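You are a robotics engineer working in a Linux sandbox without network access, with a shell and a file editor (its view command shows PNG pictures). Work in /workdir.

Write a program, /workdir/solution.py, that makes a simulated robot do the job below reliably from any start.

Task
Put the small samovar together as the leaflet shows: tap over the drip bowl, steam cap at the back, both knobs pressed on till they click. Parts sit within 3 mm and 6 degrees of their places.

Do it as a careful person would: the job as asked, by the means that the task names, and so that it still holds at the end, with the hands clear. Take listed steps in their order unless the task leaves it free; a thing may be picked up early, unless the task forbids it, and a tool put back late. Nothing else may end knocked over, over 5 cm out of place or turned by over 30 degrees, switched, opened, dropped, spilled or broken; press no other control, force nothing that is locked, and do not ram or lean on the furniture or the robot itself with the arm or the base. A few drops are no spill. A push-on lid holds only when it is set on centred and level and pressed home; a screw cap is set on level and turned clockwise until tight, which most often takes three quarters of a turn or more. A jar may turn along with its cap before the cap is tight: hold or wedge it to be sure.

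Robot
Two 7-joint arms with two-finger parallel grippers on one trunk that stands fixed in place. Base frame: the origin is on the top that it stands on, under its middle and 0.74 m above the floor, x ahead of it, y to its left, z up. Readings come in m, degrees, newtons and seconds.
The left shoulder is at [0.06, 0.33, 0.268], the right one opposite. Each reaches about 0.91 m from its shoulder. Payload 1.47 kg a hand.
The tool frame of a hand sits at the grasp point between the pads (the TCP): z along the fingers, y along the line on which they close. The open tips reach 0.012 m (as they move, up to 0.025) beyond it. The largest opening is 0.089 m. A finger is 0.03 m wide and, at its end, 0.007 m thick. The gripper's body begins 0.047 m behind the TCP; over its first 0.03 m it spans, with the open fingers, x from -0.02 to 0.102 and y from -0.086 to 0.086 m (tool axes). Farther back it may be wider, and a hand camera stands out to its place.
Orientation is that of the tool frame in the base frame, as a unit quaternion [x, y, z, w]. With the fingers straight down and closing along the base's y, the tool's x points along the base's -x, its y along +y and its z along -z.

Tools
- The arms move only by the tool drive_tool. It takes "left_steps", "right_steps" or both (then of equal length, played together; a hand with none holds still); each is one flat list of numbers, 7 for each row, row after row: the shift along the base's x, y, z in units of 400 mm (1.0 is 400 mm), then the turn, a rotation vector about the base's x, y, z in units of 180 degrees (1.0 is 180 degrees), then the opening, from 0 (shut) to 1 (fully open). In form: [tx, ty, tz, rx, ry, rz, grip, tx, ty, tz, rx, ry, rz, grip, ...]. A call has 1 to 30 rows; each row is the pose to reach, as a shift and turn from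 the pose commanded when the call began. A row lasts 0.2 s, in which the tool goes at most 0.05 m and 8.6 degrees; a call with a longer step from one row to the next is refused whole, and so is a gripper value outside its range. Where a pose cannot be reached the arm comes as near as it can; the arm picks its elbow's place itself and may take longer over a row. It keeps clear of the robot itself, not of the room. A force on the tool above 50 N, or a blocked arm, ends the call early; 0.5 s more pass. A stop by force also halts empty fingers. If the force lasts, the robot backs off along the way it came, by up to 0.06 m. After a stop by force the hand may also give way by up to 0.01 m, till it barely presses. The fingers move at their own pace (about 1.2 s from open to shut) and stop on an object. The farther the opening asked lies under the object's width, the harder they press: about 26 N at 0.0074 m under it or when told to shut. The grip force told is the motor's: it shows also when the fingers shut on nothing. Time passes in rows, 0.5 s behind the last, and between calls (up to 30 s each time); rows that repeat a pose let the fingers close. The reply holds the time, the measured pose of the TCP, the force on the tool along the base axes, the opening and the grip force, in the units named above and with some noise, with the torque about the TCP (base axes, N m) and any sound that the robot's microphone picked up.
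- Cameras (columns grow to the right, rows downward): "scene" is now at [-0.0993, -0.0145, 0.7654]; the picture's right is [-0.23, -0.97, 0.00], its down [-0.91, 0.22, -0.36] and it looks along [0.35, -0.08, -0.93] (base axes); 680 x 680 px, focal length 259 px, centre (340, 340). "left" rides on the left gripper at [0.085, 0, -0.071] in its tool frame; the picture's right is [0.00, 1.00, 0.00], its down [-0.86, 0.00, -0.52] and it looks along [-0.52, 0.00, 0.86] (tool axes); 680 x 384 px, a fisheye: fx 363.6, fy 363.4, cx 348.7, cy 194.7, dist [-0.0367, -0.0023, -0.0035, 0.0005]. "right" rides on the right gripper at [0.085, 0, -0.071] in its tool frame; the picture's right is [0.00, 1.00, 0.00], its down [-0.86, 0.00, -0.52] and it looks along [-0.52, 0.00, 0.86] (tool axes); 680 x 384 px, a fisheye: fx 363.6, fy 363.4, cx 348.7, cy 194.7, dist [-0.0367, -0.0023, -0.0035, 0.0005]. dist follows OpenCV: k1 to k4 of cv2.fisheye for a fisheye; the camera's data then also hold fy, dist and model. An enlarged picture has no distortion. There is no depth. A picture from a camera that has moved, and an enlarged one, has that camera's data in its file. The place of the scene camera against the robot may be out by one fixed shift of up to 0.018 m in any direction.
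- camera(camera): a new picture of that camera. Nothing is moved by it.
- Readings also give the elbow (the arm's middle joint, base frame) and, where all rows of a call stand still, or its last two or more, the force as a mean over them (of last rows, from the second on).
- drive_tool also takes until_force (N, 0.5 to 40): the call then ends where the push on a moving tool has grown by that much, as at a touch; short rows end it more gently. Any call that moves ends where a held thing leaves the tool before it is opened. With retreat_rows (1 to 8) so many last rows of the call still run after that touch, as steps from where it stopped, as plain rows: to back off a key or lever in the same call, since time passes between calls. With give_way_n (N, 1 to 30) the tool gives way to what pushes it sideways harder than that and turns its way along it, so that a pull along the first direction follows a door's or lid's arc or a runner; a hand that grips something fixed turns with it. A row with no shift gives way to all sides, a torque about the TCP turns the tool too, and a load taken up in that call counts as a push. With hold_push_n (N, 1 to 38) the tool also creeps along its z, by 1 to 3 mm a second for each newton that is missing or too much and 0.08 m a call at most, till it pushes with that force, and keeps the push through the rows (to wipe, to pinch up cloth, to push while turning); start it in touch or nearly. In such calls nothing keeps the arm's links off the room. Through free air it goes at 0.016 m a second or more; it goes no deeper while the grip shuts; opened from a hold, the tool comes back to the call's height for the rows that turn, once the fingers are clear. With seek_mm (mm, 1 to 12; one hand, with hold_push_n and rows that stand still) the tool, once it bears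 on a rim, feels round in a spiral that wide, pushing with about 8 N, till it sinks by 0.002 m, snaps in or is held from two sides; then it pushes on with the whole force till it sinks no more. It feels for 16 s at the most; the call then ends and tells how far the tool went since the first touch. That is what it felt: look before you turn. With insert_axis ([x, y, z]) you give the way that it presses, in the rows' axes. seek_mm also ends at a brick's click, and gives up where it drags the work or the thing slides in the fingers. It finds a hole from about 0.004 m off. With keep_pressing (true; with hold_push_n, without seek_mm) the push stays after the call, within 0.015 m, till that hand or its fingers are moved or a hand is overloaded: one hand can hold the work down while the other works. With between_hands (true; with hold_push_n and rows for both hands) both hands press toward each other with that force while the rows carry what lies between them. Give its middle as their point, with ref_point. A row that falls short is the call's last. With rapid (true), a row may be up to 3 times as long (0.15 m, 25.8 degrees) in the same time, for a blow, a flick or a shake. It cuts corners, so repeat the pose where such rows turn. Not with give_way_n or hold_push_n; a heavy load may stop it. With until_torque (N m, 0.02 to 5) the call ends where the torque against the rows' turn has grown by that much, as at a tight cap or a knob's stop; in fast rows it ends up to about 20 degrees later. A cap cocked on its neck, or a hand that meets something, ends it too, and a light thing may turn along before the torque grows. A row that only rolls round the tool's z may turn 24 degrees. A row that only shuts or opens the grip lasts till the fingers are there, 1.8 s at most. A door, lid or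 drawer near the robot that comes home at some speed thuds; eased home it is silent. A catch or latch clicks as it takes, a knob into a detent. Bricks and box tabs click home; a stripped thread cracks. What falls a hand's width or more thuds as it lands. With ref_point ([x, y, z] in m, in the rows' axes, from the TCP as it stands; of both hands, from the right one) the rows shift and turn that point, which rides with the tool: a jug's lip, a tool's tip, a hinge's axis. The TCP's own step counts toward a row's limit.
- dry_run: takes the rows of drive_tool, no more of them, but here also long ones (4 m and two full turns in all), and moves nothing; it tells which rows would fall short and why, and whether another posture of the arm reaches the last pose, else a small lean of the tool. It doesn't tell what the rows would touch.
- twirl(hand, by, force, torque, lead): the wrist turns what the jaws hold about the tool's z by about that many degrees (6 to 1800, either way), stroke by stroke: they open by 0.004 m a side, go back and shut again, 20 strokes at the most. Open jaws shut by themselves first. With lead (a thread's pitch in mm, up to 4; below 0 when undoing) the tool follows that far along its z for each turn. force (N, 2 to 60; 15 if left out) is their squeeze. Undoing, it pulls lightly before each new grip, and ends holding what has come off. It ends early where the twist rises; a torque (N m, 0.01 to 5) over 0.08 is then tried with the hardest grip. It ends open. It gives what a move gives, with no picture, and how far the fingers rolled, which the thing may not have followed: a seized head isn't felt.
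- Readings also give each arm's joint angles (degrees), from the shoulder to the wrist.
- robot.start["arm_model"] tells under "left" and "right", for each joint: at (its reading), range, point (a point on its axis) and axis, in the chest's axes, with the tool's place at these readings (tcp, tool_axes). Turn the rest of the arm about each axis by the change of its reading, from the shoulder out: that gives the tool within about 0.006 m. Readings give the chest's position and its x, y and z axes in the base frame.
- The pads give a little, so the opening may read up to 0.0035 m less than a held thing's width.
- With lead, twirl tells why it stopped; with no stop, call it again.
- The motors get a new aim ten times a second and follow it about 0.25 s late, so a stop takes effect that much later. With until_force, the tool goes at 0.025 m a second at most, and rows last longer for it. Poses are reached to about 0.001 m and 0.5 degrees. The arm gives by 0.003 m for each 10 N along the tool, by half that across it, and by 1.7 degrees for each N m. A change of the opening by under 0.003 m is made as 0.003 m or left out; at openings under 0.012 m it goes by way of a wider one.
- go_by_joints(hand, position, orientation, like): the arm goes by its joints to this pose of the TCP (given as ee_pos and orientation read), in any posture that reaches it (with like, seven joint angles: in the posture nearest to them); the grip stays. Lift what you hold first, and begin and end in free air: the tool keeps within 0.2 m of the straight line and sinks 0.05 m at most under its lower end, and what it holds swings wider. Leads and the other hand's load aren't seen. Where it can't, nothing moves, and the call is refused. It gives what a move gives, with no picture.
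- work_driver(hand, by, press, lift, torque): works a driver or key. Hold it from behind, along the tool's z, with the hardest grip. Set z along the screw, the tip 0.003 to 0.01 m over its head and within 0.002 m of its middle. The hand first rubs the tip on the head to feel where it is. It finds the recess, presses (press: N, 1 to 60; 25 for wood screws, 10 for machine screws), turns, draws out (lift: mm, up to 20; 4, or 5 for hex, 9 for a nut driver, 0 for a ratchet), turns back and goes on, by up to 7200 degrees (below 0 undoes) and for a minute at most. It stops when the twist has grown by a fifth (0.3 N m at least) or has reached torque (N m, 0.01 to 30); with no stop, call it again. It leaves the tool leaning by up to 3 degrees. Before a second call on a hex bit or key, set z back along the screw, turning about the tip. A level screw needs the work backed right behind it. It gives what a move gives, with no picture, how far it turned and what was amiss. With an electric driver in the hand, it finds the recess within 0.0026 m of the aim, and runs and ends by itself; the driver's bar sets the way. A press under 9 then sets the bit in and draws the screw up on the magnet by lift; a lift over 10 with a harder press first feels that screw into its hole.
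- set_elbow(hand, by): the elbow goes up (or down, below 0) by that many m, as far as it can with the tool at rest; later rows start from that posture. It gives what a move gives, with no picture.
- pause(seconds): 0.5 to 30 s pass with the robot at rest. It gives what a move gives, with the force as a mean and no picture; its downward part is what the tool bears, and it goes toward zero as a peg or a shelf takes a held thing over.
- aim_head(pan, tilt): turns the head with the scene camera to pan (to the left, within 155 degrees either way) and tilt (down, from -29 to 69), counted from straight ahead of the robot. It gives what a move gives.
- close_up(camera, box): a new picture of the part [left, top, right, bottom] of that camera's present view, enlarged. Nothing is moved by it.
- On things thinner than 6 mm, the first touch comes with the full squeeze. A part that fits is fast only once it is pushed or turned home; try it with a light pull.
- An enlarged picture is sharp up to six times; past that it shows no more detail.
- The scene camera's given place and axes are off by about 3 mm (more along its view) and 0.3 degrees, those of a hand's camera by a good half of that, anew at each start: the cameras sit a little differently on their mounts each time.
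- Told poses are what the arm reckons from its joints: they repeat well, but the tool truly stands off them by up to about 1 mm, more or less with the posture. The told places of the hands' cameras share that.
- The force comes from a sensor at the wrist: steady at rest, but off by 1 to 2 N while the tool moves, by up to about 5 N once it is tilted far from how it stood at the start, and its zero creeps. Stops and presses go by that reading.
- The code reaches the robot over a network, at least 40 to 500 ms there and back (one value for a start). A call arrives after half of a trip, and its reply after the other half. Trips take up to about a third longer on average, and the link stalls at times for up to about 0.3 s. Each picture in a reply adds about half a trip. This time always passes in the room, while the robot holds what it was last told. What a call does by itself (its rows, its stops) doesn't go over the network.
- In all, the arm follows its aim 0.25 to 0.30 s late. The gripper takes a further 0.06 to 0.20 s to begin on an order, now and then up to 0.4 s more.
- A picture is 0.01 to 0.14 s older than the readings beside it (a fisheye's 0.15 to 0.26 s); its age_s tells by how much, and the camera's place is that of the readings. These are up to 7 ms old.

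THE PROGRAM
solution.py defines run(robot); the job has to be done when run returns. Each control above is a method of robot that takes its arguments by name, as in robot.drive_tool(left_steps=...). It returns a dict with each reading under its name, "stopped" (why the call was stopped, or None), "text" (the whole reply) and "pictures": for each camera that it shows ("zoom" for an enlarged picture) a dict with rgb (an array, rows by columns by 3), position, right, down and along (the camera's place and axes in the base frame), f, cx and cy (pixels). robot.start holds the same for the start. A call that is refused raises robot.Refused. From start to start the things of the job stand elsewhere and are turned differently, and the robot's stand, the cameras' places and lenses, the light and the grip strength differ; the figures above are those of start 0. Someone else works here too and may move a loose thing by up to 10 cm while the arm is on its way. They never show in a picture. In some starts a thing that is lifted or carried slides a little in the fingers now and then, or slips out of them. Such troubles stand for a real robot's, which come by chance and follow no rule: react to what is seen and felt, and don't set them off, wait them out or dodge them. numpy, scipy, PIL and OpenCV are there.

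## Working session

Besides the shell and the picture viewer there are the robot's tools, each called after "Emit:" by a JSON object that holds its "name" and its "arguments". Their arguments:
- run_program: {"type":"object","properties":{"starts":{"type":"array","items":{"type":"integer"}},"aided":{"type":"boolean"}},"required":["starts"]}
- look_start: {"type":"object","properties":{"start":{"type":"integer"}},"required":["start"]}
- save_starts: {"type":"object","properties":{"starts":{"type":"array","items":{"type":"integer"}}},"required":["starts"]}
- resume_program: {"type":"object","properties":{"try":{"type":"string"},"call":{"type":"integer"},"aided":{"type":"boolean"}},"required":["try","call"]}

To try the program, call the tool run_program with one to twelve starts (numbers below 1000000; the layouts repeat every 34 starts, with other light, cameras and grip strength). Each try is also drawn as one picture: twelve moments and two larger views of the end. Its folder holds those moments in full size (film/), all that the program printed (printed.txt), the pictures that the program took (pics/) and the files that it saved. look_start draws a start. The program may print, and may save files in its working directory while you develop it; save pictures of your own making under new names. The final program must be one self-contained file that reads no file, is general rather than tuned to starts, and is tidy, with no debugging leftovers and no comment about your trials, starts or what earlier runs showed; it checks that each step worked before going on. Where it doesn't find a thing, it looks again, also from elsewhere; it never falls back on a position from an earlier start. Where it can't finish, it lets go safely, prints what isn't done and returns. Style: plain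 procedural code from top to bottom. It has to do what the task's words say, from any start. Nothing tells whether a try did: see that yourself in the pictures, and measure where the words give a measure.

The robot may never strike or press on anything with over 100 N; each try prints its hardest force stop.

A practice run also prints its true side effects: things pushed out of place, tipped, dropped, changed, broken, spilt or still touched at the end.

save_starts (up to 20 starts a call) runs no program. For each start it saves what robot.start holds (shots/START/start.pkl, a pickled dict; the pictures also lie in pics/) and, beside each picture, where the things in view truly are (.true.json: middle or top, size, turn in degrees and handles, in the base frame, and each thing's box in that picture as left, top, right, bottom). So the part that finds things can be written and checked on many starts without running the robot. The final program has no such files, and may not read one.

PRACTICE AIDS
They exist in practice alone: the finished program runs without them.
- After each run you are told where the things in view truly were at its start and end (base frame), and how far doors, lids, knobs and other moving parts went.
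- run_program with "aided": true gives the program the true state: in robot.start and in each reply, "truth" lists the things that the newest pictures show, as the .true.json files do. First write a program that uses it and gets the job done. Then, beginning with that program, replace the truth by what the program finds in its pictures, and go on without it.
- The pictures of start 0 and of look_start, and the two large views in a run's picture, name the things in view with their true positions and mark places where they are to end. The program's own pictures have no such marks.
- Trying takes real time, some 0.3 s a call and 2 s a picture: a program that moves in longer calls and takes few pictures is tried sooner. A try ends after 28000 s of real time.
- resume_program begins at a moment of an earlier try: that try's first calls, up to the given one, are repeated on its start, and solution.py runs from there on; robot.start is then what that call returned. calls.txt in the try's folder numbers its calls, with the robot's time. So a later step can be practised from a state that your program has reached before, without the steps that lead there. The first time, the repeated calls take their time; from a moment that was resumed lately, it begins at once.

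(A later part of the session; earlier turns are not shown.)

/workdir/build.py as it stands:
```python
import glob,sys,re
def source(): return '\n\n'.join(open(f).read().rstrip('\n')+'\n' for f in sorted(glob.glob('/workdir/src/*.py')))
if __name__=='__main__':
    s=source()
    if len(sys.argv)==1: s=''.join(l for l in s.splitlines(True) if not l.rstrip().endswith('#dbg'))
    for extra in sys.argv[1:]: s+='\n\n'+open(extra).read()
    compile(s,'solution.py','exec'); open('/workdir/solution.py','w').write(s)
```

```bash
cd /workdir && cat src/k_work.py
```

```text
# ---------------------------------------------------------------- handling the parts

def holding(hand):
    """Whether the hand still has its part; if not, the part is taken to be on its seat or the table below."""
    thing = STATE[hand]['held']
    if thing and ('left the tool' in str(STATE['reply'].get('stopped')) or reading(hand, 'width')
                  < min(thing['width'] - 4.5 * MM, 2 * MM + thing['width'] / 2)):
        p, seat = tool_now(hand) @ thing['in hand'], seat_pose(thing)[:3, 3]
        below = resting(SHAPES[thing['kind']], tool_now(hand)[:3, 3] * [1, 1, 0], np.eye(3)[None])[0]
        thing['at seat'] = bool(norm(p[:2, 3] - seat[:2]) < 0.025)
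        thing['pose'] = pose(seat, p[:3, :3]) if thing['at seat'] else below
        let_go(hand)
    return STATE[hand]['held'] is not None


def let_go(hand):
    thing, STATE[hand]['held'] = STATE[hand]['held'], None
    del thing['in hand']
    set_gap(hand, thing['width'] + SLACK)


def back_off(hand, far=HOVER):
    now = STATE[hand]['aim']
    line(hand, shifted(now, far * (UP if STATE[hand]['held'] else back_way(now))), 0.012)


def hover(hand, joints, goal):
    """Takes the tool through free air to the posture planned for goal, and on to goal."""
    room = room_for(hand)
    moved, good = solve_joints(hand, joints[None], goal)
    if not good[0] or not go_by(hand, moved[0], room):
        raise failure(hand, goal, f'the {hand} arm finds no way')


def mismatch(words):
    """A Trouble after which the samovar has to be measured anew."""
    the('foot')['measured'] = False
    return Trouble(words)


def look_round(hand):
    """Makes sure that nothing near the hand has been moved while the arm was on its way."""
    missing = gone(snap(hand))
    if missing:
        back_off(hand, 0.1)
        unsteady()
        for thing in missing:
            thing['sought at'] = middle_of(thing)
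            search(thing)
        raise Trouble(f"the {missing[0]['kind']} may have been moved")


def pick(thing, plan):
    hand, shape, grasp = plan['hand'], SHAPES[thing['kind']], plan['grasp']
    tool = thing['pose'] @ grasp
    set_gap(hand, plan['width'] + SLACK + 4 * MM)
    hover(hand, plan['joints'][0], shifted(tool, HOVER * back_way(tool)))
    look_round(hand)
    view = snap(hand, round_about(middle_of(thing), shape['radius'] + 5 * MM))
    move, found = fit([(shape, thing['pose'])], [view], 3 * MM, [MM, MM, 0.2 * MM, 0.2, 0.2, 0.5],
                      solids(tall(others_than(thing))))
    log('before grasp', found, (spot(move, middle_of(thing)) - middle_of(thing)) * 1000)  #dbg
    show([view], [(shape, move @ thing['pose'])], 'pick ' + thing['kind'])  #dbg
    if found < 0.45:
        raise Trouble(f"the {thing['kind']} isn't where it was")
    thing['pose'], tool = move @ thing['pose'], move @ tool
    STATE[hand]['grip'] = (plan['width'] + SLACK) / OPEN
    settle(hand, shifted(tool, 0.022 * back_way(tool)))
    if line(hand, tool, 3 * MM, 1, until_force=6):
        raise failure(hand, tool, f"the fingers met something beside the {thing['kind']}")
    log('at grasp', (inv(tool) @ tool_now(hand))[:3, 3] * 1000, turn_between(tool, tool_now(hand)))  #dbg
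    set_gap(hand, 0)
    log('gripped', reading(hand, 'width') * 1000, plan['width'] * 1000, reading(hand, 'force'))  #dbg
    STATE[hand]['held'] = thing
    rough, width = plan['aim']['rough'], reading(hand, 'width')
    thing.update({'in hand': inv(grasp), 'as taken': inv(grasp), 'made out': not rough,
                  'width': width if rough else plan['width']})
    if not (2.5 * MM if rough else plan['width'] - 4.5 * MM) < width < plan['width'] + 2.5 * MM:
        let_go(hand)
        raise failure(hand, tool, f"the {thing['kind']} wasn't gripped right")
    drive(hand, lift_poses(thing, tool))
    thing.update({'at seat': False, 'pose': tool_now(hand) @ thing['in hand']})
    if not holding(hand):
        raise Trouble(f"the {thing['kind']} slipped out")


def look_at_held(hand, also=np.zeros((0, 3))):
    """Measures how the part sits in the fingers, from a view that also shows some other points."""
    thing, tool = STATE[hand]['held'], tool_now(hand)
    shape, p = SHAPES[thing['kind']], tool @ thing['as taken']
    middle, spin = spot(p, shape['middle']), 1.5 * (thing['kind'] in ('tank', 'cover'))
    view = snap(hand, np.vstack([round_about(middle, shape['radius'] + 6 * MM), also]))
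    ways = np.zeros((6, 6))
    ways[:3, :3] = tool[:3, :3].T * [[0.8 * MM], [0.3 * MM], [0.7 * MM]]
    ways[3:, 3:] = [0.7 * tool[:3, 0], 2.5 * tool[:3, 1], spin * p[:3, 2]]
    pads = spot(tool, [0, 0, tip_reach(thing['width']) - 6 * MM])
    hides = solids(tall(others_than(thing)))
    move, found = fit([(shape, p)], [view], 3 * MM, ways, hides, pads, 4)
    if found < 0.75:
        best = found + 0.04
        for slide, turn in grid(np.arange(-4, 13, 4) * MM, np.arange(-36, 37, 12)):
            slip = pose(pads - slide * UP, about(tool[:3, 1], turn)) @ pose(-pads)
            more, share = fit([(shape, slip @ p)], [view], 4 * MM, 2 * ways, hides, pads, 4, 6)
            score = share - turn_between(more @ slip, np.eye(4)) / 150
            if score > best:
                move, found, best = more @ slip, share, score
    thing['made out'] = found > 0.4
    if not thing['made out']:
        log('held', found); show([view], [(shape, move @ p)], 'held ' + thing['kind'])  #dbg
        return view
    if norm(spot(move, pads) - pads) > 1.5 * MM or turn_between(move, np.eye(4)) > 3:
        thing['as taken'] = inv(tool) @ move @ p
        move = fit([(shape, move @ p)], [view], 2 * MM, ways, hides, pads, 3)[0] @ move
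    log('held', found, (spot(move, pads) - pads) @ tool[:3, :3] * 1000, np.degrees(rotvec(move[:3, :3])) @ tool[:3, :3])  #dbg
    thing['pose'], thing['in hand'] = move @ p, inv(tool) @ move @ p
    return view


def check_hold(thing, plan, also=np.zeros((0, 3))):
    """Looks at the held part and makes sure that it sits about as the plan takes it to."""
    view = look_at_held(plan['hand'], also)
    if not thing['made out'] or turn_between(thing['in hand'], inv(plan['grasp'])) > 10:
        raise Trouble(f"the {thing['kind']} has shifted in the fingers")
    return view


def set_down(thing, plan):
    hand, goal = plan['hand'], plan['end'] @ inv(plan['grasp'])
    hover(hand, plan['joints'][1], shifted(plan['end'], 0.03 * UP))
    look_round(hand)
    if thing['made out']:
        check_hold(thing, plan)
    end = goal @ inv(thing['in hand'])
    settle(hand, shifted(end, 0.01 * UP))
    why = line(hand, end, 1.5 * MM, 1, until_force=4 + 5 * (thing['kind'] == 'tank'))
    log('set down', why and why[:18], (tool_now(hand) - end)[:3, 3] * 1000)  #dbg
    thing['pose'] = tool_now(hand) @ thing['in hand']
    thing['set down'] += 1
    let_go(hand)
    back_off(hand)


def line_up(thing, plan):
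    """Brings the held part over its seat by sight. Returns its pose at the seat as seen from here."""
    hand, parent = plan['hand'], thing['parent']
    planned = goal = plan['end'] @ inv(plan['grasp'])
    for attempt, gap in enumerate((0.014, 0.006, 0.006)):
        tool = goal @ pose((thing['depth'] + gap) * UP) @ inv(thing['in hand'])
        settle(hand, tool)
        view = check_hold(thing, plan, round_about(goal[:3, 3], SHAPES[thing['kind']]['radius'] + 0.015))
        seen = goal @ inv(planned) @ parent['pose']
        spin = np.r_[np.radians(np.cross(UP, goal[:3, 3] - seen[:3, 3])), UP]
        ways = np.vstack([np.diag([0.7 * MM, 0.7 * MM, 0.2 * MM, 0.1, 0.1, 0])[:5], 0.6 * spin])
        move, found = fit([(SHAPES[parent['kind']], seen)], [view], 2.5 * MM, ways,
                          solids(tall(others_than(parent))), goal[:3, 3])
        log('target', found, (spot(move, goal[:3, 3]) - goal[:3, 3]) * 1000)  #dbg
        show([view], solids([thing]) + [(SHAPES[parent['kind']], move @ seen)], 'over ' + thing['kind'])  #dbg
        if found < 0.5:
            raise mismatch(f"the {parent['kind']} isn't where it was")
        goal = move @ goal
        off = inv(goal) @ tool @ thing['in hand']
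        if attempt and norm(off[:2, 3]) < 1.5 * MM and angle(off[:3, 2], UP) < 2:
            break
    return goal


def steady(tank, plan):
    """Takes hold of the tank's flue, so that the tank can't rock."""
    hand, tool = plan['hand'], plan['tool']
    set_gap(hand, plan['width'] + SLACK + 4 * MM)
    hover(hand, plan['joints'], shifted(tool, HOVER * back_way(tool)))
    view = snap(hand, round_about(middle_of(tank), SHAPES['tank']['radius']))
    move, found = fit(solids([tank]), [view], 3 * MM, [MM, MM, 0.2 * MM, 0.1, 0.1, 0.5],
                      solids(tall(others_than(tank))))
    log('steady', found, (spot(move, middle_of(tank)) - middle_of(tank)) * 1000); show([view], [(SHAPES['tank'], move @ tank['pose'])], 'steady')  #dbg
    if found < 0.45:
        raise mismatch("the tank isn't where it was")
    tool = move @ tool
    settle(hand, shifted(tool, 0.022 * back_way(tool)))
    if line(hand, tool, 3 * MM, 1, until_force=5):
        raise failure(hand, tool, 'the fingers met something beside the flue')
    set_gap(hand, 0)
    log('flue', reading(hand, 'width') * 1000, reading(hand, 'force'))  #dbg
    STATE['steadying'] = hand
    stand_by(hand, 0)


def unsteady():
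    """Lets go of the flue, once the other arm is out of the way."""
    hand = STATE['steadying']
    if hand:
        park(other_hand(hand))
        set_gap(hand, GRIPS['tank'][0][1] * MM + SLACK + 4 * MM)
        STATE['steadying'] = None
        take_over(hand)
        back_off(hand)


def push_home(hand, thing, zero, floor, most):
    """Pushes down in steps till a knob snaps on, or the tool stands fast at the floor height.

    zero is the force in free air. The side force is kept small and toward the samovar's axis,
    so that the part doesn't cock and the tank doesn't rock. Tells whether there was a snap.
    """
    me, snapped, lean = STATE[hand], False, outward(thing) * (0 if thing['kind'] == 'plug' else 0.15)
    for _ in range(40):
        force, before = reading(hand, 'force') - zero, tool_now(hand)[2, 3]
        side = np.clip(force * [1, 1, 0] - max(0, force[2] - 6) * lean, -4, 4)
        why = drive(hand, [shifted(me['aim'], (0.3 * side - 2 * UP) * MM)] * 3)
        force, now = reading(hand, 'force') - zero, tool_now(hand)[2, 3]
        snapped = 'snap' in str(STATE['reply'].get('heard'))
        fast = thing['kind'] != 'knob' and now < floor + 1.5 * MM and before - now < 0.4 * MM and force[2] > 9
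        log('  push', (now - floor) * 1000, force)  #dbg
        if why or snapped or fast or force[2] > most or now < floor - 4 * MM:
            break
    line(hand, tool_now(hand), 4 * MM, 1)
    return snapped


def insert(thing, plan):
    """Sets the held part in, with a firm push if it has entered its seat but sits tight."""
    hand, depth, kind = plan['hand'], thing['depth'], thing['kind']
    hover(hand, plan['joints'][1], shifted(plan['end'], (depth + 0.025) * UP))
    look_round(hand)
    goal, thing['snapped'] = line_up(thing, plan), False

    def tool_at(height, aside=np.zeros(3)):
        return shifted(goal @ pose(height * UP) @ inv(thing['in hand']), aside)

    def height():
        return (inv(goal) @ tool_now(hand) @ thing['in hand'])[2, 3]

    across = unit(plan['end'][:3, 1] * [1, 1, 0]) * 1.6 * MM
    for a, b in ((0, 0), (0, 1), (0, -1), (1, 0), (-1, 0), (0, 2), (0, -2)):
        aside = a * across + b * np.cross(across, UP)
        settle(hand, tool_at(depth + 3 * MM, aside))
        zero = reading(hand, 'force')
        line(hand, tool_at(-5 * MM, aside), 1.5 * MM, until_force=5 + 2 * (kind == 'tank'))
        log('inserted', a, b, (inv(goal) @ tool_now(hand) @ thing['in hand'])[:3, 3] * 1000, reading(hand, 'force') - zero)  #dbg
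        if not holding(hand) or height() < depth - 1.2 * MM:
            break
        line(hand, tool_at(depth + 3 * MM, aside), 2 * MM)
        look_at_held(hand)
    for attempt in range(3):
        if not holding(hand) or height() > depth - 1.2 * MM:
            raise mismatch(f"the {kind} didn't go in")
        if height() > 1.5 * MM or (attempt == 0 and kind in ('plug', 'cap', 'knob')):
            thing['snapped'] = push_home(hand, thing, zero, tool_at(0)[2, 3], 24 if kind == 'knob' else 36)
        look_at_held(hand)
        log('height', height() * 1000)  #dbg
        if height() < 2.2 * MM or kind == 'knob':
            break
    home = thing['made out'] and -8 * MM < height() < (0.6 * depth if kind == 'knob' else 3 * MM)
    if not home and not thing['snapped']:
        raise mismatch(f"the {kind} doesn't go home")
    thing['pose'], thing['at seat'] = plan['end'] @ inv(plan['grasp']) @ pose(max(0, height()) * UP), True
    let_go(hand)
    back_off(hand)


def press(knob):
    """Presses a knob that sits on its stud with the shut fingers. Tells whether it snapped on."""
    hand, room = STATE['active'], room_of(others_than(knob))
    top = spot(knob['pose'], [0, 0, 0.025])
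    tools = pose(top + tip_reach(0) * UP, about(UP, np.arange(0, 360, 15)) @ DOWN)
    costs = tightness(hand_gaps(tools, 0, room, UP, (-6 * MM, 0))) + reach_cost(hand, tools)
    costs += turn_between(tools, tool_now(hand)) / 200
    set_gap(hand, 0)
    if not go_to(hand, shifted(tools, 0.03 * UP)[np.argsort(costs)[:np.isfinite(costs).sum()]], 4):
        raise Trouble('the knob is out of reach for pressing')
    tool = tools[np.argmin(turn_between(tools, tool_now(hand)))]
    settle(hand, shifted(tool, 5 * MM * UP))
    snapped = push_home(hand, knob, reading(hand, 'force'), tool[2, 3] - 4 * MM, 38)
    back_off(hand)
    set_gap(hand, OPEN)
    return snapped


def recover(trouble):
    """Says what went wrong and takes the working hand a little way off."""
    print(trouble)
    STATE['troubles'] += 1
    log('TROUBLE', trouble)  #dbg
    hand = STATE['active']
    if hand:
        back_off(hand, HOVER + (STATE[hand]['held']['depth'] if holding(hand) else 0))


def seated(thing):
    """Tells whether a part sits as it should. A knob that hasn't clicked yet is pressed."""
    looks_right = any(check_seat(thing) for _ in range(2))
    if thing['kind'] != 'knob':
        return looks_right
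    across, _, tilt, _ = seat_error(thing)
    if not thing['snapped'] and across < 3 * MM and tilt < 10:
        thing['snapped'] = press(thing) or press(thing)
        check_seat(thing)
    return thing['snapped']


def move_part(thing):
    """One move of a part: to its seat, or to a spot on the table for a better grasp."""
    plan = choose_plan(thing)
    if not plan:
        raise Trouble(f"there is no way to take the {thing['kind']}")
    log('plan', thing['kind'], plan['hand'], plan['cost'], plan['aim']['seat'], angle((thing['pose'] @ plan['grasp'])[:3, 2], -UP), angle(plan['end'][:3, 2], -UP), plan['end'][:3, 3], plan.get('steady') and plan['steady']['cost'])  #dbg
    hold = plan.get('steady')
    if hold and hold['early']:
        steady(thing['parent'], hold)
    if 'in hand' not in thing:
        pick(thing, plan)
    if hold and not hold['early']:
        steady(thing['parent'], hold)
    if plan['aim']['seat']:
        insert(thing, plan)
    else:
        set_down(thing, plan)


def install(thing):
    """Takes one part to its seat, with as many goes as it needs."""
    thing['placed'], STATE['vain searches'] = False, 0
    for hand in HANDS:
        STATE[hand].update(barred=[], failed=[])
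    for _ in range(16):
        try:
            unsteady()
            if not the('foot')['measured']:
                inspect_samovar()
            if thing['at seat'] and seated(thing):
                thing['placed'] = True
                return
            if thing['at seat']: log('TROUBLE not seated')  #dbg
            if not thing['at seat'] and 'in hand' not in thing:
                inspect(thing)
            move_part(thing)
        except (Trouble, STATE['robot'].Refused) as trouble:
            recover(trouble)
        if STATE['vain searches'] > 2:
            break
    raise Trouble(f"the {thing['kind']} can't be put in its place")


def clear_hands():
    """Puts down whatever a hand still holds, and takes both hands away from the table."""
    for _ in range(4):
        try:
            for thing in [STATE[hand]['held'] for hand in HANDS if STATE[hand]['held']]:
                plan = table_plan(thing)
                if plan:
                    set_down(thing, plan)
            unsteady()
            if not STATE['active'] or (not STATE[STATE['active']]['held'] and park(STATE['active'])):
                return
        except (Trouble, STATE['robot'].Refused) as trouble:
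            recover(trouble)


def run(robot):
    begin(robot)
    parts = []
    try:
        survey()
        for kind, base, seat, depth in STEPS:
            thing = next(t for t in STATE['things'] if t['kind'] == kind and not t['placed'])
            thing.update(parent=the(base), seat=np.array(seat) * MM, depth=depth * MM)
            parts.append(thing)
            install(thing)
        # A mishap may have upset a part that was set in before it: check the open ones again.
        for thing in parts:
            if STATE['troubles'] and thing['kind'] in ('bowl', 'plug', 'cap', 'knob', 'crown'):
                install(thing)
    except (Trouble, robot.Refused) as trouble:
        print(trouble)
    clear_hands()
    left = [t['kind'] for t in parts if not t['placed']] + [step[0] for step in STEPS[len(parts):]]
    print('not done: ' + ', '.join(left) if left else 'the samovar is put together')
```

```bash
cd /workdir && python build.py dev/x_dbg.py && wc -l solution.py && cat src/i_plan.py
```

```text
2287 solution.py
# ---------------------------------------------------------------- planning a grasp and a move

# The grips on each part: the height on its axis at which the pads take it, its width there
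# (both in mm), the turns about its axis that the jaws may have, and a cost.
ANY_TURN = range(0, 360, 15)
GRIPS = {
    'grate': [(27, 14.8, ANY_TURN, 0), (2.4, 49.4, ANY_TURN, 5)],
    'bowl': [(26, 55.6, ANY_TURN, 0), (3, 35.3, ANY_TURN, 3)],
    'tank': [(139, 39.5, ANY_TURN, 0)],
    'plug': [(39, 4.6, (0, 180), 0), (37.6, 26.8, (84, 90, 96, 264, 270, 276), 0.3)],
    'cover': [(20, 54, ANY_TURN, 0)],
    'cap': [(9, 17.8, ANY_TURN, 0), (13, 17.8, ANY_TURN, 0.3)],
    'knob': [(16, 19, ANY_TURN, 0), (19.5, 19, ANY_TURN, 0.3)],
    'crown': [(35, 59, ANY_TURN, 0), (4, 52, ANY_TURN, 5)],
    'damper': [(32, 17.7, ANY_TURN, 0), (9, 39.7, ANY_TURN, 6)],
}
# The tilts at which each part may be let go on the table: to come to stand, and to come to lie.
TILTS = {
    'grate': ((0, 20, 40, 60), (110, 125)), 'bowl': ((0, 20, 40), (65, 80, 95)), 'tank': ((0,), None),
    'plug': ((0,), (95, 110)), 'cover': ((0, 20, 40, 60), None), 'cap': ((0, 10, 20), (95, 110)),
    'knob': ((0, 8), (95, 110, 125)), 'crown': ((0, 20), (85, 100, 115)),
    'damper': ((0, 15), (60, 110, 125)),
}
SLACK, HOVER, TIGHT = 8 * MM, 0.045, 0.7 * MM


def back_way(tools):
    """The way out from between the open fingers: up and back along them."""
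    way, across = UP - tools[..., :3, 2], tools[..., :3, 1]
    return unit(way - across * np.sum(way * across, -1, keepdims=True))


def fallen_tank(thing):
    return thing['kind'] == 'tank' and angle(thing['pose'][:3, 2], UP) > 12


def lift_poses(thing, tool):
    """The tool's way up with a part. A fallen tank is raised about its base, as it hangs upright."""
    p = thing['pose']
    if fallen_tank(thing):
        share, shape = np.linspace(0, 1, 25)[1:, None], SHAPES['tank']
        poses = resting(shape, 0 * UP, rot(share * rotvec(swing(p[:3, 2], UP))) @ p[:3, :3])
        poses[:, :2, 3] = p[:2, 3]
        return list(shifted(poses, (carry(p, shape['hull'])[:, 2].min() + 0.05 * share) * UP) @ inv(p) @ tool)
    up = shifted(tool, (0.012 + thing['at seat'] * thing['depth']) * UP)
    return [*between(tool, up, 4 * MM), *between(up, shifted(up, 0.03 * back_way(up)), 0.01)]


def hand_gaps(tools, gap, room, ways, steps):
    """The hand's least gap to the room as it moves from each tool pose along its way."""
    balls, least = hand_balls(gap), np.full(len(tools), 0.005)
    balls = balls + np.outer(np.clip(-balls[:, 2] / 15, 0, 0.004), [0, 0, 0, 1])
    for step in steps:
        some = least > 0
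        moved = shifted(tools, step * ways)[some]
        least[some] = np.minimum(least[some], room_gap(room, place_balls(moved, balls), 0.005))
    return least


def tightness(gaps):
    return np.where(gaps > TIGHT, 3 * np.maximum(0, 1 - gaps / (3.5 * MM)) ** 2, np.inf)


def lean_cost(tools):
    """A cost for a leaning tool, more if its camera hangs under it."""
    lean = angle(tools[..., :3, 2], -UP)
    cost = (lean / 50) ** 2 + 2 * tools[..., 2, 1] ** 2 + 0.5 * np.maximum(0, -tools[..., 2, 0])
    return np.where((lean < 81) & (np.abs(tools[..., 2, 1]) < 0.8), cost, np.inf)


def list_grasps(kind):
    """Ways to take a part: the tool's pose in its frame, the jaws' turn, the width and a cost."""
    rows = []
    for height, width, turns, extra in GRIPS[kind]:
        pitches = np.arange(-60, 61, 15) if kind == 'tank' else np.arange(-165, 166, 7.5 if width < 30 else 15)
        for pitch, aside, deep in grid(pitches, np.arange(-12, 13, 2), (3, 4.5, 6.5)):
            cost = extra + abs(pitch) / 60 + (aside / 10) ** 2 * (0.5 + width / 20)
            cost += {3: 1.5, 4.5: 0.3, 6.5: 0}[deep] + (abs(aside) > 10)
            rows += [(height, width, turn, pitch, aside, deep, cost) for turn in turns]
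    height, width, turn, pitch, aside, deep, cost = np.array(rows).T
    cost += {'tank': 2.5, 'plug': 3}.get(kind, 0) * np.abs(np.sin(np.radians(turn) * 360 / KEYED.get(kind, 360)))
    tools = pose(height[:, None] * MM * UP, about(UP, turn) @ about([0, 1, 0], pitch) @ DOWN)
    offset = np.c_[aside * MM, 0 * aside, deep * MM - tip_reach(width * MM)]
    return tools @ pose(offset), turn, width * MM, cost


def rough_grasps(thing):
    """Ways to take a part across its outline as it lies, in the form that list_grasps gives."""
    turn, pitch, aside, deep = grid(ANY_TURN, range(-60, 61, 10), range(-8, 9, 4), (0, 2, 4, 6)).T
    turns = about(UP, turn) @ about([0, 1, 0], pitch) @ DOWN
    spans = (carry(thing['pose'], SHAPES[thing['kind']]['hull']) - middle_of(thing)) @ turns[:, :, 1].T
    widths = np.minimum(np.ceil(np.ptp(spans, axis=0) / MM) * MM, OPEN - SLACK)
    offset = np.c_[aside * MM, (spans.max(0) + spans.min(0)) / 2, deep * MM - tip_reach(widths)]
    askew = np.sin(2 * np.radians(angle(turns[:, :, 1], thing['pose'][:3, 2])))
    cost = 3 * askew ** 2 + (aside / 8) ** 2 + (6 - deep) / 4
    return inv(thing['pose']) @ pose(middle_of(thing), turns) @ pose(offset), 0 * turn, widths, cost


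def best_attitudes(holds, widths, aim):
    """For each hold, the one of an aim's attitudes that suits it best, and its cost."""
    tools = aim['attitudes'] @ holds[:, None]
    tips = np.array([[x, y, 0, 1] for x in (-0.012, 0.012) for y in (-1, 1)]) * np.ones((len(holds), 1, 1))
    tips[..., 1] *= widths[:, None] / 2 + 3.5 * MM
    tips[..., 2] = tip_reach(widths)[:, None] - 3.6 * MM
    gaps = np.einsum('nak,ntk->nat', tools[:, :, 2], tips).min(2) - 3.7 * MM - aim['floor']
    costs = aim['attitude costs'] + lean_cost(tools) + tightness(gaps)
    return aim['attitudes'][costs.argmin(1)], costs.min(1)


def free_grasps(thing, aim, hands):
    """The grasps that are clear where a part lies and that suit the aim, the best first."""
    grasps, turns, widths, costs = rough_grasps(thing) if aim['rough'] else list_grasps(thing['kind'])
    costs = costs + lean_cost(thing['pose'] @ grasps)
    if thing['kind'] == 'plug' and aim['seat']:
        costs[turns % 90 > 0] = np.inf
    if fallen_tank(thing):
        costs += 60 * (thing['pose'] @ grasps)[:, 2, 1] ** 2
    grasps, turns, widths, costs = (v[np.isfinite(costs)] for v in (grasps, turns, widths, costs))
    holds = grasps if aim['keyed'] else pose(turn=about(UP, -turns)) @ grasps
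    attitudes, extra = best_attitudes(holds, widths, aim)
    costs, tools = costs + extra, thing['pose'] @ grasps
    room, rest, own = room_of(STATE['things']), room_of(others_than(thing)), room_of([thing])
    ranks = costs + np.min([reach_cost(hand, tools) for hand in hands], 0)
    order, found = np.argsort(ranks)[:np.isfinite(ranks).sum()], []
    columns = np.vstack([keep_out('left'), keep_out('right'), POLE + [0, 0, 0, 2 * MM]])
    for chunk in np.array_split(order, len(order) // 500 + 1):
        for width in np.unique(widths[chunk]):
            some = chunk[widths[chunk] == width]
            gaps = hand_gaps(tools[some], width + SLACK, room, back_way(tools[some]),
                             (0, 0.008, 0.02, HOVER))
            some, gaps = some[gaps > TIGHT], gaps[gaps > TIGHT]
            for shut in {width, 0.018 if aim['rough'] else width}:
                gaps = np.minimum(gaps, hand_gaps(tools[some], shut, rest, UP, (0, 0.012)))
            gaps[hand_gaps(tools[some], width + 3 * MM, own, UP, [0]) < 0.5 * MM] = 0
            gaps[ball_gap(place_balls(tools[some], hand_balls(width + SLACK)), columns) < 8 * MM] = 0
            found += [dict(grasp=grasps[i], width=width, stance=attitudes[i] @ holds[i], cost=costs[i] + c)
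                      for i, c in zip(some, tightness(gaps)) if np.isfinite(c)]
        if len(found) > 900:
            break
    return sorted(found, key=lambda g: g['cost'])


def held_grasps(thing, aim):
    """The grasp that a hand already has, in the form that free_grasps gives."""
    grasp, width = inv(thing['in hand']), thing['width']
    hold = grasp if aim['keyed'] else pose(turn=about(UP, np.degrees(np.arctan2(*grasp[:2, 1])))) @ grasp
    attitudes, costs = best_attitudes(hold[None], np.array([width]), aim)
    return [dict(grasp=grasp, width=width, stance=attitudes[0] @ hold, cost=costs[0])]


def free_ends(grasp, aim, room):
    """The tool poses at an aim's frames where the hand is clear, and their costs."""
    tools, width = aim['frames'] @ grasp['stance'], grasp['width']
    gaps = hand_gaps(tools, width + SLACK - 1.5 * MM, room, back_way(tools), (0, 0.012, HOVER))
    some = gaps > TIGHT
    gaps[some] = np.minimum(gaps[some], hand_gaps(tools[some], width, room, UP, (0, aim['depth'] + 0.012)))
    costs = aim['frame costs'] + tightness(gaps)
    sight = unit(((tools @ CAMERA)[:, :3, 3] - aim['frames'][:, :3, 3]) * [1, 1, 0])
    costs += 2 * np.maximum(0, 0.2 - sight @ aim['outward']) ** 2
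    return tools[gaps > TIGHT], costs[gaps > TIGHT]


def plan_move(thing, aim, hands=HANDS):
    """The best hand, grasp, end pose and arm postures for taking a part to an aim, or None."""
    holder = [hand for hand in HANDS if STATE[hand]['held'] is thing]
    room, pairs, ends, counts = room_of(others_than(thing)), [], {}, {}
    for grasp in held_grasps(thing, aim) if holder else free_grasps(thing, aim, hands):
        tool = thing['pose'] @ grasp['grasp']
        way, style = (tuple(p[:3].round(3).ravel()) for p in (tool[:, :3], grasp['stance']))
        if counts.get(way, 0) >= 2 or (style not in ends and len(ends) > 10000 / (len(aim['frames']) + 30)):
            continue
        if style not in ends:
            ends[style] = free_ends(grasp, aim, room)
        tools, costs = ends[style]
        counts[way] = counts.get(way, 0) + (len(tools) > 0)
        for hand in holder or hands:
            total = grasp['cost'] + costs + reach_cost(hand, tools) + 0.15 * (hand != STATE['active'])
            total += 0 if holder else reach_cost(hand, tool[None])
            pairs += [(total[i], hand, grasp, tool, tools[i]) for i in np.argsort(total)[:30] if total[i] < 99]
    best, postures = None, {}
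    for total, hand, grasp, tool, end in sorted(pairs, key=lambda pair: pair[0]):
        if len(postures) > (50 if best else 250) or (best and total + 0.5 > best['cost']):
            break
        load, joints = hand_balls(grasp['width'] + SLACK), [joints_now(hand)] if holder else []
        raised = lift_poses(thing, tool)[11::12] if fallen_tank(thing) else []
        for stations in ([shifted(tool, HOVER * back_way(tool)), tool, *raised],
                         [shifted(end, (aim['depth'] + 0.025) * UP), end])[len(joints):]:
            at = stations[1]
            key = (hand, len(joints), *at[:3, :3].round(1).ravel(), *np.round(at[:3, 3] / 0.025))
            if key not in postures:
                postures[key] = find_posture(hand, stations, room, load, joints[0] if joints else None)
            if postures[key] is None:
                break
            total, joints = total + postures[key][1], joints + [postures[key][0]]
        if len(joints) == 2:
            total += norm(joints[0] - joints[1]) / 500
            if best is None or total < best['cost']:
                best = dict(grasp, hand=hand, cost=total, end=end, joints=joints, aim=aim)
    return best


def plan_steady(tank, plan, early):
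    """A grasp on the tank's flue for the free hand, clear of the arm that carries out the plan.

    An early one is taken before that arm picks up its part.
    """
    busy, hand, width = plan['hand'], other_hand(plan['hand']), GRIPS['tank'][0][1] * MM
    height, turn, pitch = grid((150, 140), range(0, 360, 15), range(-75, 76, 15)).T
    tools = pose(height[:, None] * MM * UP, about(UP, turn) @ about([0, 1, 0], pitch) @ DOWN)
    tools = tank['pose'] @ tools @ pose((6.5 * MM - tip_reach(width)) * UP)
    room, load = room_of(STATE['things']), hand_balls(width + SLACK)
    joints = np.vstack([*plan['joints'], solve_joints(busy, plan['joints'][1][None], plan['end'])[0]])
    beside = np.vstack([robot_part(busy, q, plan['width'] + SLACK) for q in joints[0 if early else 1:]])
    apart = ball_gap(place_balls(tools, np.vstack([load[::3], [0, 0, -0.27, 0.055]])), beside)
    costs = tightness(hand_gaps(tools, width + SLACK, room, back_way(tools), (0, 0.008, 0.02, HOVER)))
    costs += reach_cost(hand, tools) + 0.5 * lean_cost(tools) + 40 * np.maximum(0, 0.06 - apart)
    costs[apart < 0.02] = np.inf
    found, parked, STATE[busy]['balls'] = [], STATE[busy]['balls'], beside
    for i in np.argsort(costs)[:min(60, np.isfinite(costs).sum())]:
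        posture = find_posture(hand, [shifted(tools[i], HOVER * back_way(tools[i])), tools[i]], room, load)
        if posture:
            found.append(dict(hand=hand, tool=tools[i], joints=posture[0], width=width, early=early,
                              cost=costs[i] + posture[1]))
        if len(found) > 4:
            break
    STATE[busy]['balls'] = parked
    return min(found, key=lambda f: f['cost']) if found else None


def seat_pose(thing):
    return thing['parent']['pose'] @ pose(thing['seat'])


def outward(thing):
    """The way from the samovar's axis to a part's seat; zero for a seat on the axis."""
    return thing['parent']['pose'][:3, :3] @ unit(thing['seat'] * [1, 1, 0])


def seat_aim(thing):
    """The aim that stands for a part's seat, at every turn that the part may have there."""
    period = KEYED.get(thing['kind'], 15)
    frames = seat_pose(thing) @ pose(turn=about(UP, np.arange(0, 360, period)))
    if thing['kind'] == 'plug' and thing['at seat']:
        frames = frames[[turn_between(frames, thing['pose']).argmin()]]
    return {'frames': frames, 'frame costs': 0, 'attitudes': np.eye(4)[None], 'attitude costs': 0,
            'floor': -1, 'depth': thing['depth'], 'keyed': thing['kind'] in KEYED, 'seat': True,
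            'rough': False, 'outward': outward(thing)}


def floor_levels(points):
    """The height of the table or board under each point."""
    level = np.zeros(points.shape[:-1])
    for board in STATE['things']:
        if 'board' in board['kind']:
            local = (points - board['pose'][:3, 3]) @ board['pose'][:3, :3]
            level[np.all(np.abs(local[..., :2]) < [0.13, 0.15], -1)] = 9 * MM
    return level


def table_aim(thing, tilts, hands=HANDS):
    """The aim that stands for free level spots, handy for the arm that best reaches the part's seat.

    An arm that isn't among hands is left a lane to the samovar. The part is to arrive with one
    of the tilts or, if none are given, just as it is now.
    """
    shape, seat = SHAPES[thing['kind']], seat_pose(thing)[:3, 3]
    column = min((STATE[hand]['arm']['points'][0] for hand in hands),
                 key=lambda p: abs(norm(seat[:2] - p[:2]) - 0.41)) * [1, 1, 0]
    centre = np.mean([t['pose'][:3, 3] for t in STATE['things'] if 'board' in t['kind']], 0)
    spots = grid(np.arange(-0.14, 0.25, 0.02), np.arange(-0.46, 0.47, 0.02), [0]) + centre * [1, 1, 0]
    base, wide = (0.035, 0.09) if thing['kind'] == 'tank' else (shape['radius'],) * 2
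    ring = about(UP, np.arange(0, 360, 30))[:, :, 0] * (base + 0.012)
    levels = floor_levels(spots[:, None] + ring)
    spots = (spots + levels[:, :1] * UP)[np.ptp(levels, axis=1) == 0]
    points = room_of(others_than(thing)).data
    space = cKDTree(points[points[:, 2] > 0.01][::3, :2]).query(spots[:, :2])[0] - wide
    costs = 8 * np.abs(norm(spots - column) - 0.38) + 12 * np.maximum(0, 0.09 - space)
    for hand in set(HANDS) - set(hands):
        lane = np.linspace(STATE[hand]['arm']['points'][0], thing['parent']['pose'][:3, 3], 10)
        costs += 15 * np.maximum(0, 0.25 - cKDTree(lane[:, :2]).query(spots[:, :2])[0])
    costs += np.where(space > 0.025, RNG.uniform(0, 0.2, len(spots)), np.inf)
    frames, frame_costs = [], []
    while len(frames) < 120 and np.isfinite(costs.min()):
        place, cost = spots[costs.argmin()], costs.min()
        costs[norm(spots - place) < 0.06] = np.inf
        for turn in about(UP, np.arange(0, 360, 30)):
            frames.append(pose(place, turn))
            frame_costs.append(cost)
    tilt, side, drop = grid(tilts or [0], (1, -1), (0.5, 2.5, 4.5)).T
    turns = about([0, 1, 0], tilt * side) @ (np.eye(3) if tilts else thing['pose'][:3, :3])
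    return {'frames': np.array(frames).reshape(-1, 4, 4), 'frame costs': np.array(frame_costs),
            'attitudes': shifted(resting(shape, np.zeros(3), turns), drop[:, None] * MM * UP),
            'attitude costs': (tilt - tilt[0]) / (40 if tilt[0] else 12) + (drop / 3) ** 2,
            'floor': 0, 'depth': 0.01, 'keyed': not tilts, 'seat': False, 'rough': not tilts,
            'outward': np.zeros(3)}


def table_plan(thing, hands=HANDS):
    """A plan that stands a part up on the table or, if that is awkward, lays it at a handier spot."""
    standing, lying = TILTS[thing['kind']]
    best = plan_move(thing, table_aim(thing, standing, hands))
    for tilts, handicap in ((lying, 4 + 2 * thing['set down']), ((), 18 + 5 * thing['set down'])):
        cost = best['cost'] if best else np.inf
        if thing['kind'] != 'tank' and tilts is not None and cost > max(12 + 3 * thing['set down'], handicap):
            plan = plan_move(thing, table_aim(thing, tilts))
            if plan and plan['cost'] + handicap < cost:
                best = dict(plan, cost=plan['cost'] + handicap)
    return best


def plug_plan(plug):
    """The plug goes in while the other hand steadies the tank; else it is stood up for a better start."""
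    tank, best = plug['parent'], None
    for hand in HANDS:
        plan = not STATE[other_hand(hand)]['held'] and plan_move(plug, seat_aim(plug), [hand])
        hold = plan and (plan_steady(tank, plan, True) or plan_steady(tank, plan, False))
        if hold:
            cost = plan['cost'] + hold['cost'] + (0 if hold['early'] else 4)
            if not best or cost < best['cost']:
                best = dict(plan, steady=hold, cost=cost)
    if plug['at seat'] or best and best['cost'] < (4.5, 7, 9, np.inf)[min(plug['set down'], 3)]:
        return best
    columns = {hand: STATE[hand]['arm']['points'][0] - tank['pose'][:3, 3] for hand in HANDS}
    return table_plan(plug, [max(HANDS, key=lambda hand: unit(columns[hand]) @ outward(plug))]) or best


def choose_plan(thing):
    """Straight to its seat if the grasp is a good one; else first by way of the table."""
    if 'in hand' in thing and not thing['made out']:
        return table_plan(thing)
    if thing['kind'] == 'plug':
        return plug_plan(thing)
    direct, upright = plan_move(thing, seat_aim(thing)), angle(thing['pose'][:3, 2], UP) < 10
    if direct and not fallen_tank(thing) and (direct['cost'] < 3.5 or thing['set down'] > (0 if upright else 3)):
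        return direct
    return table_plan(thing) or direct
```

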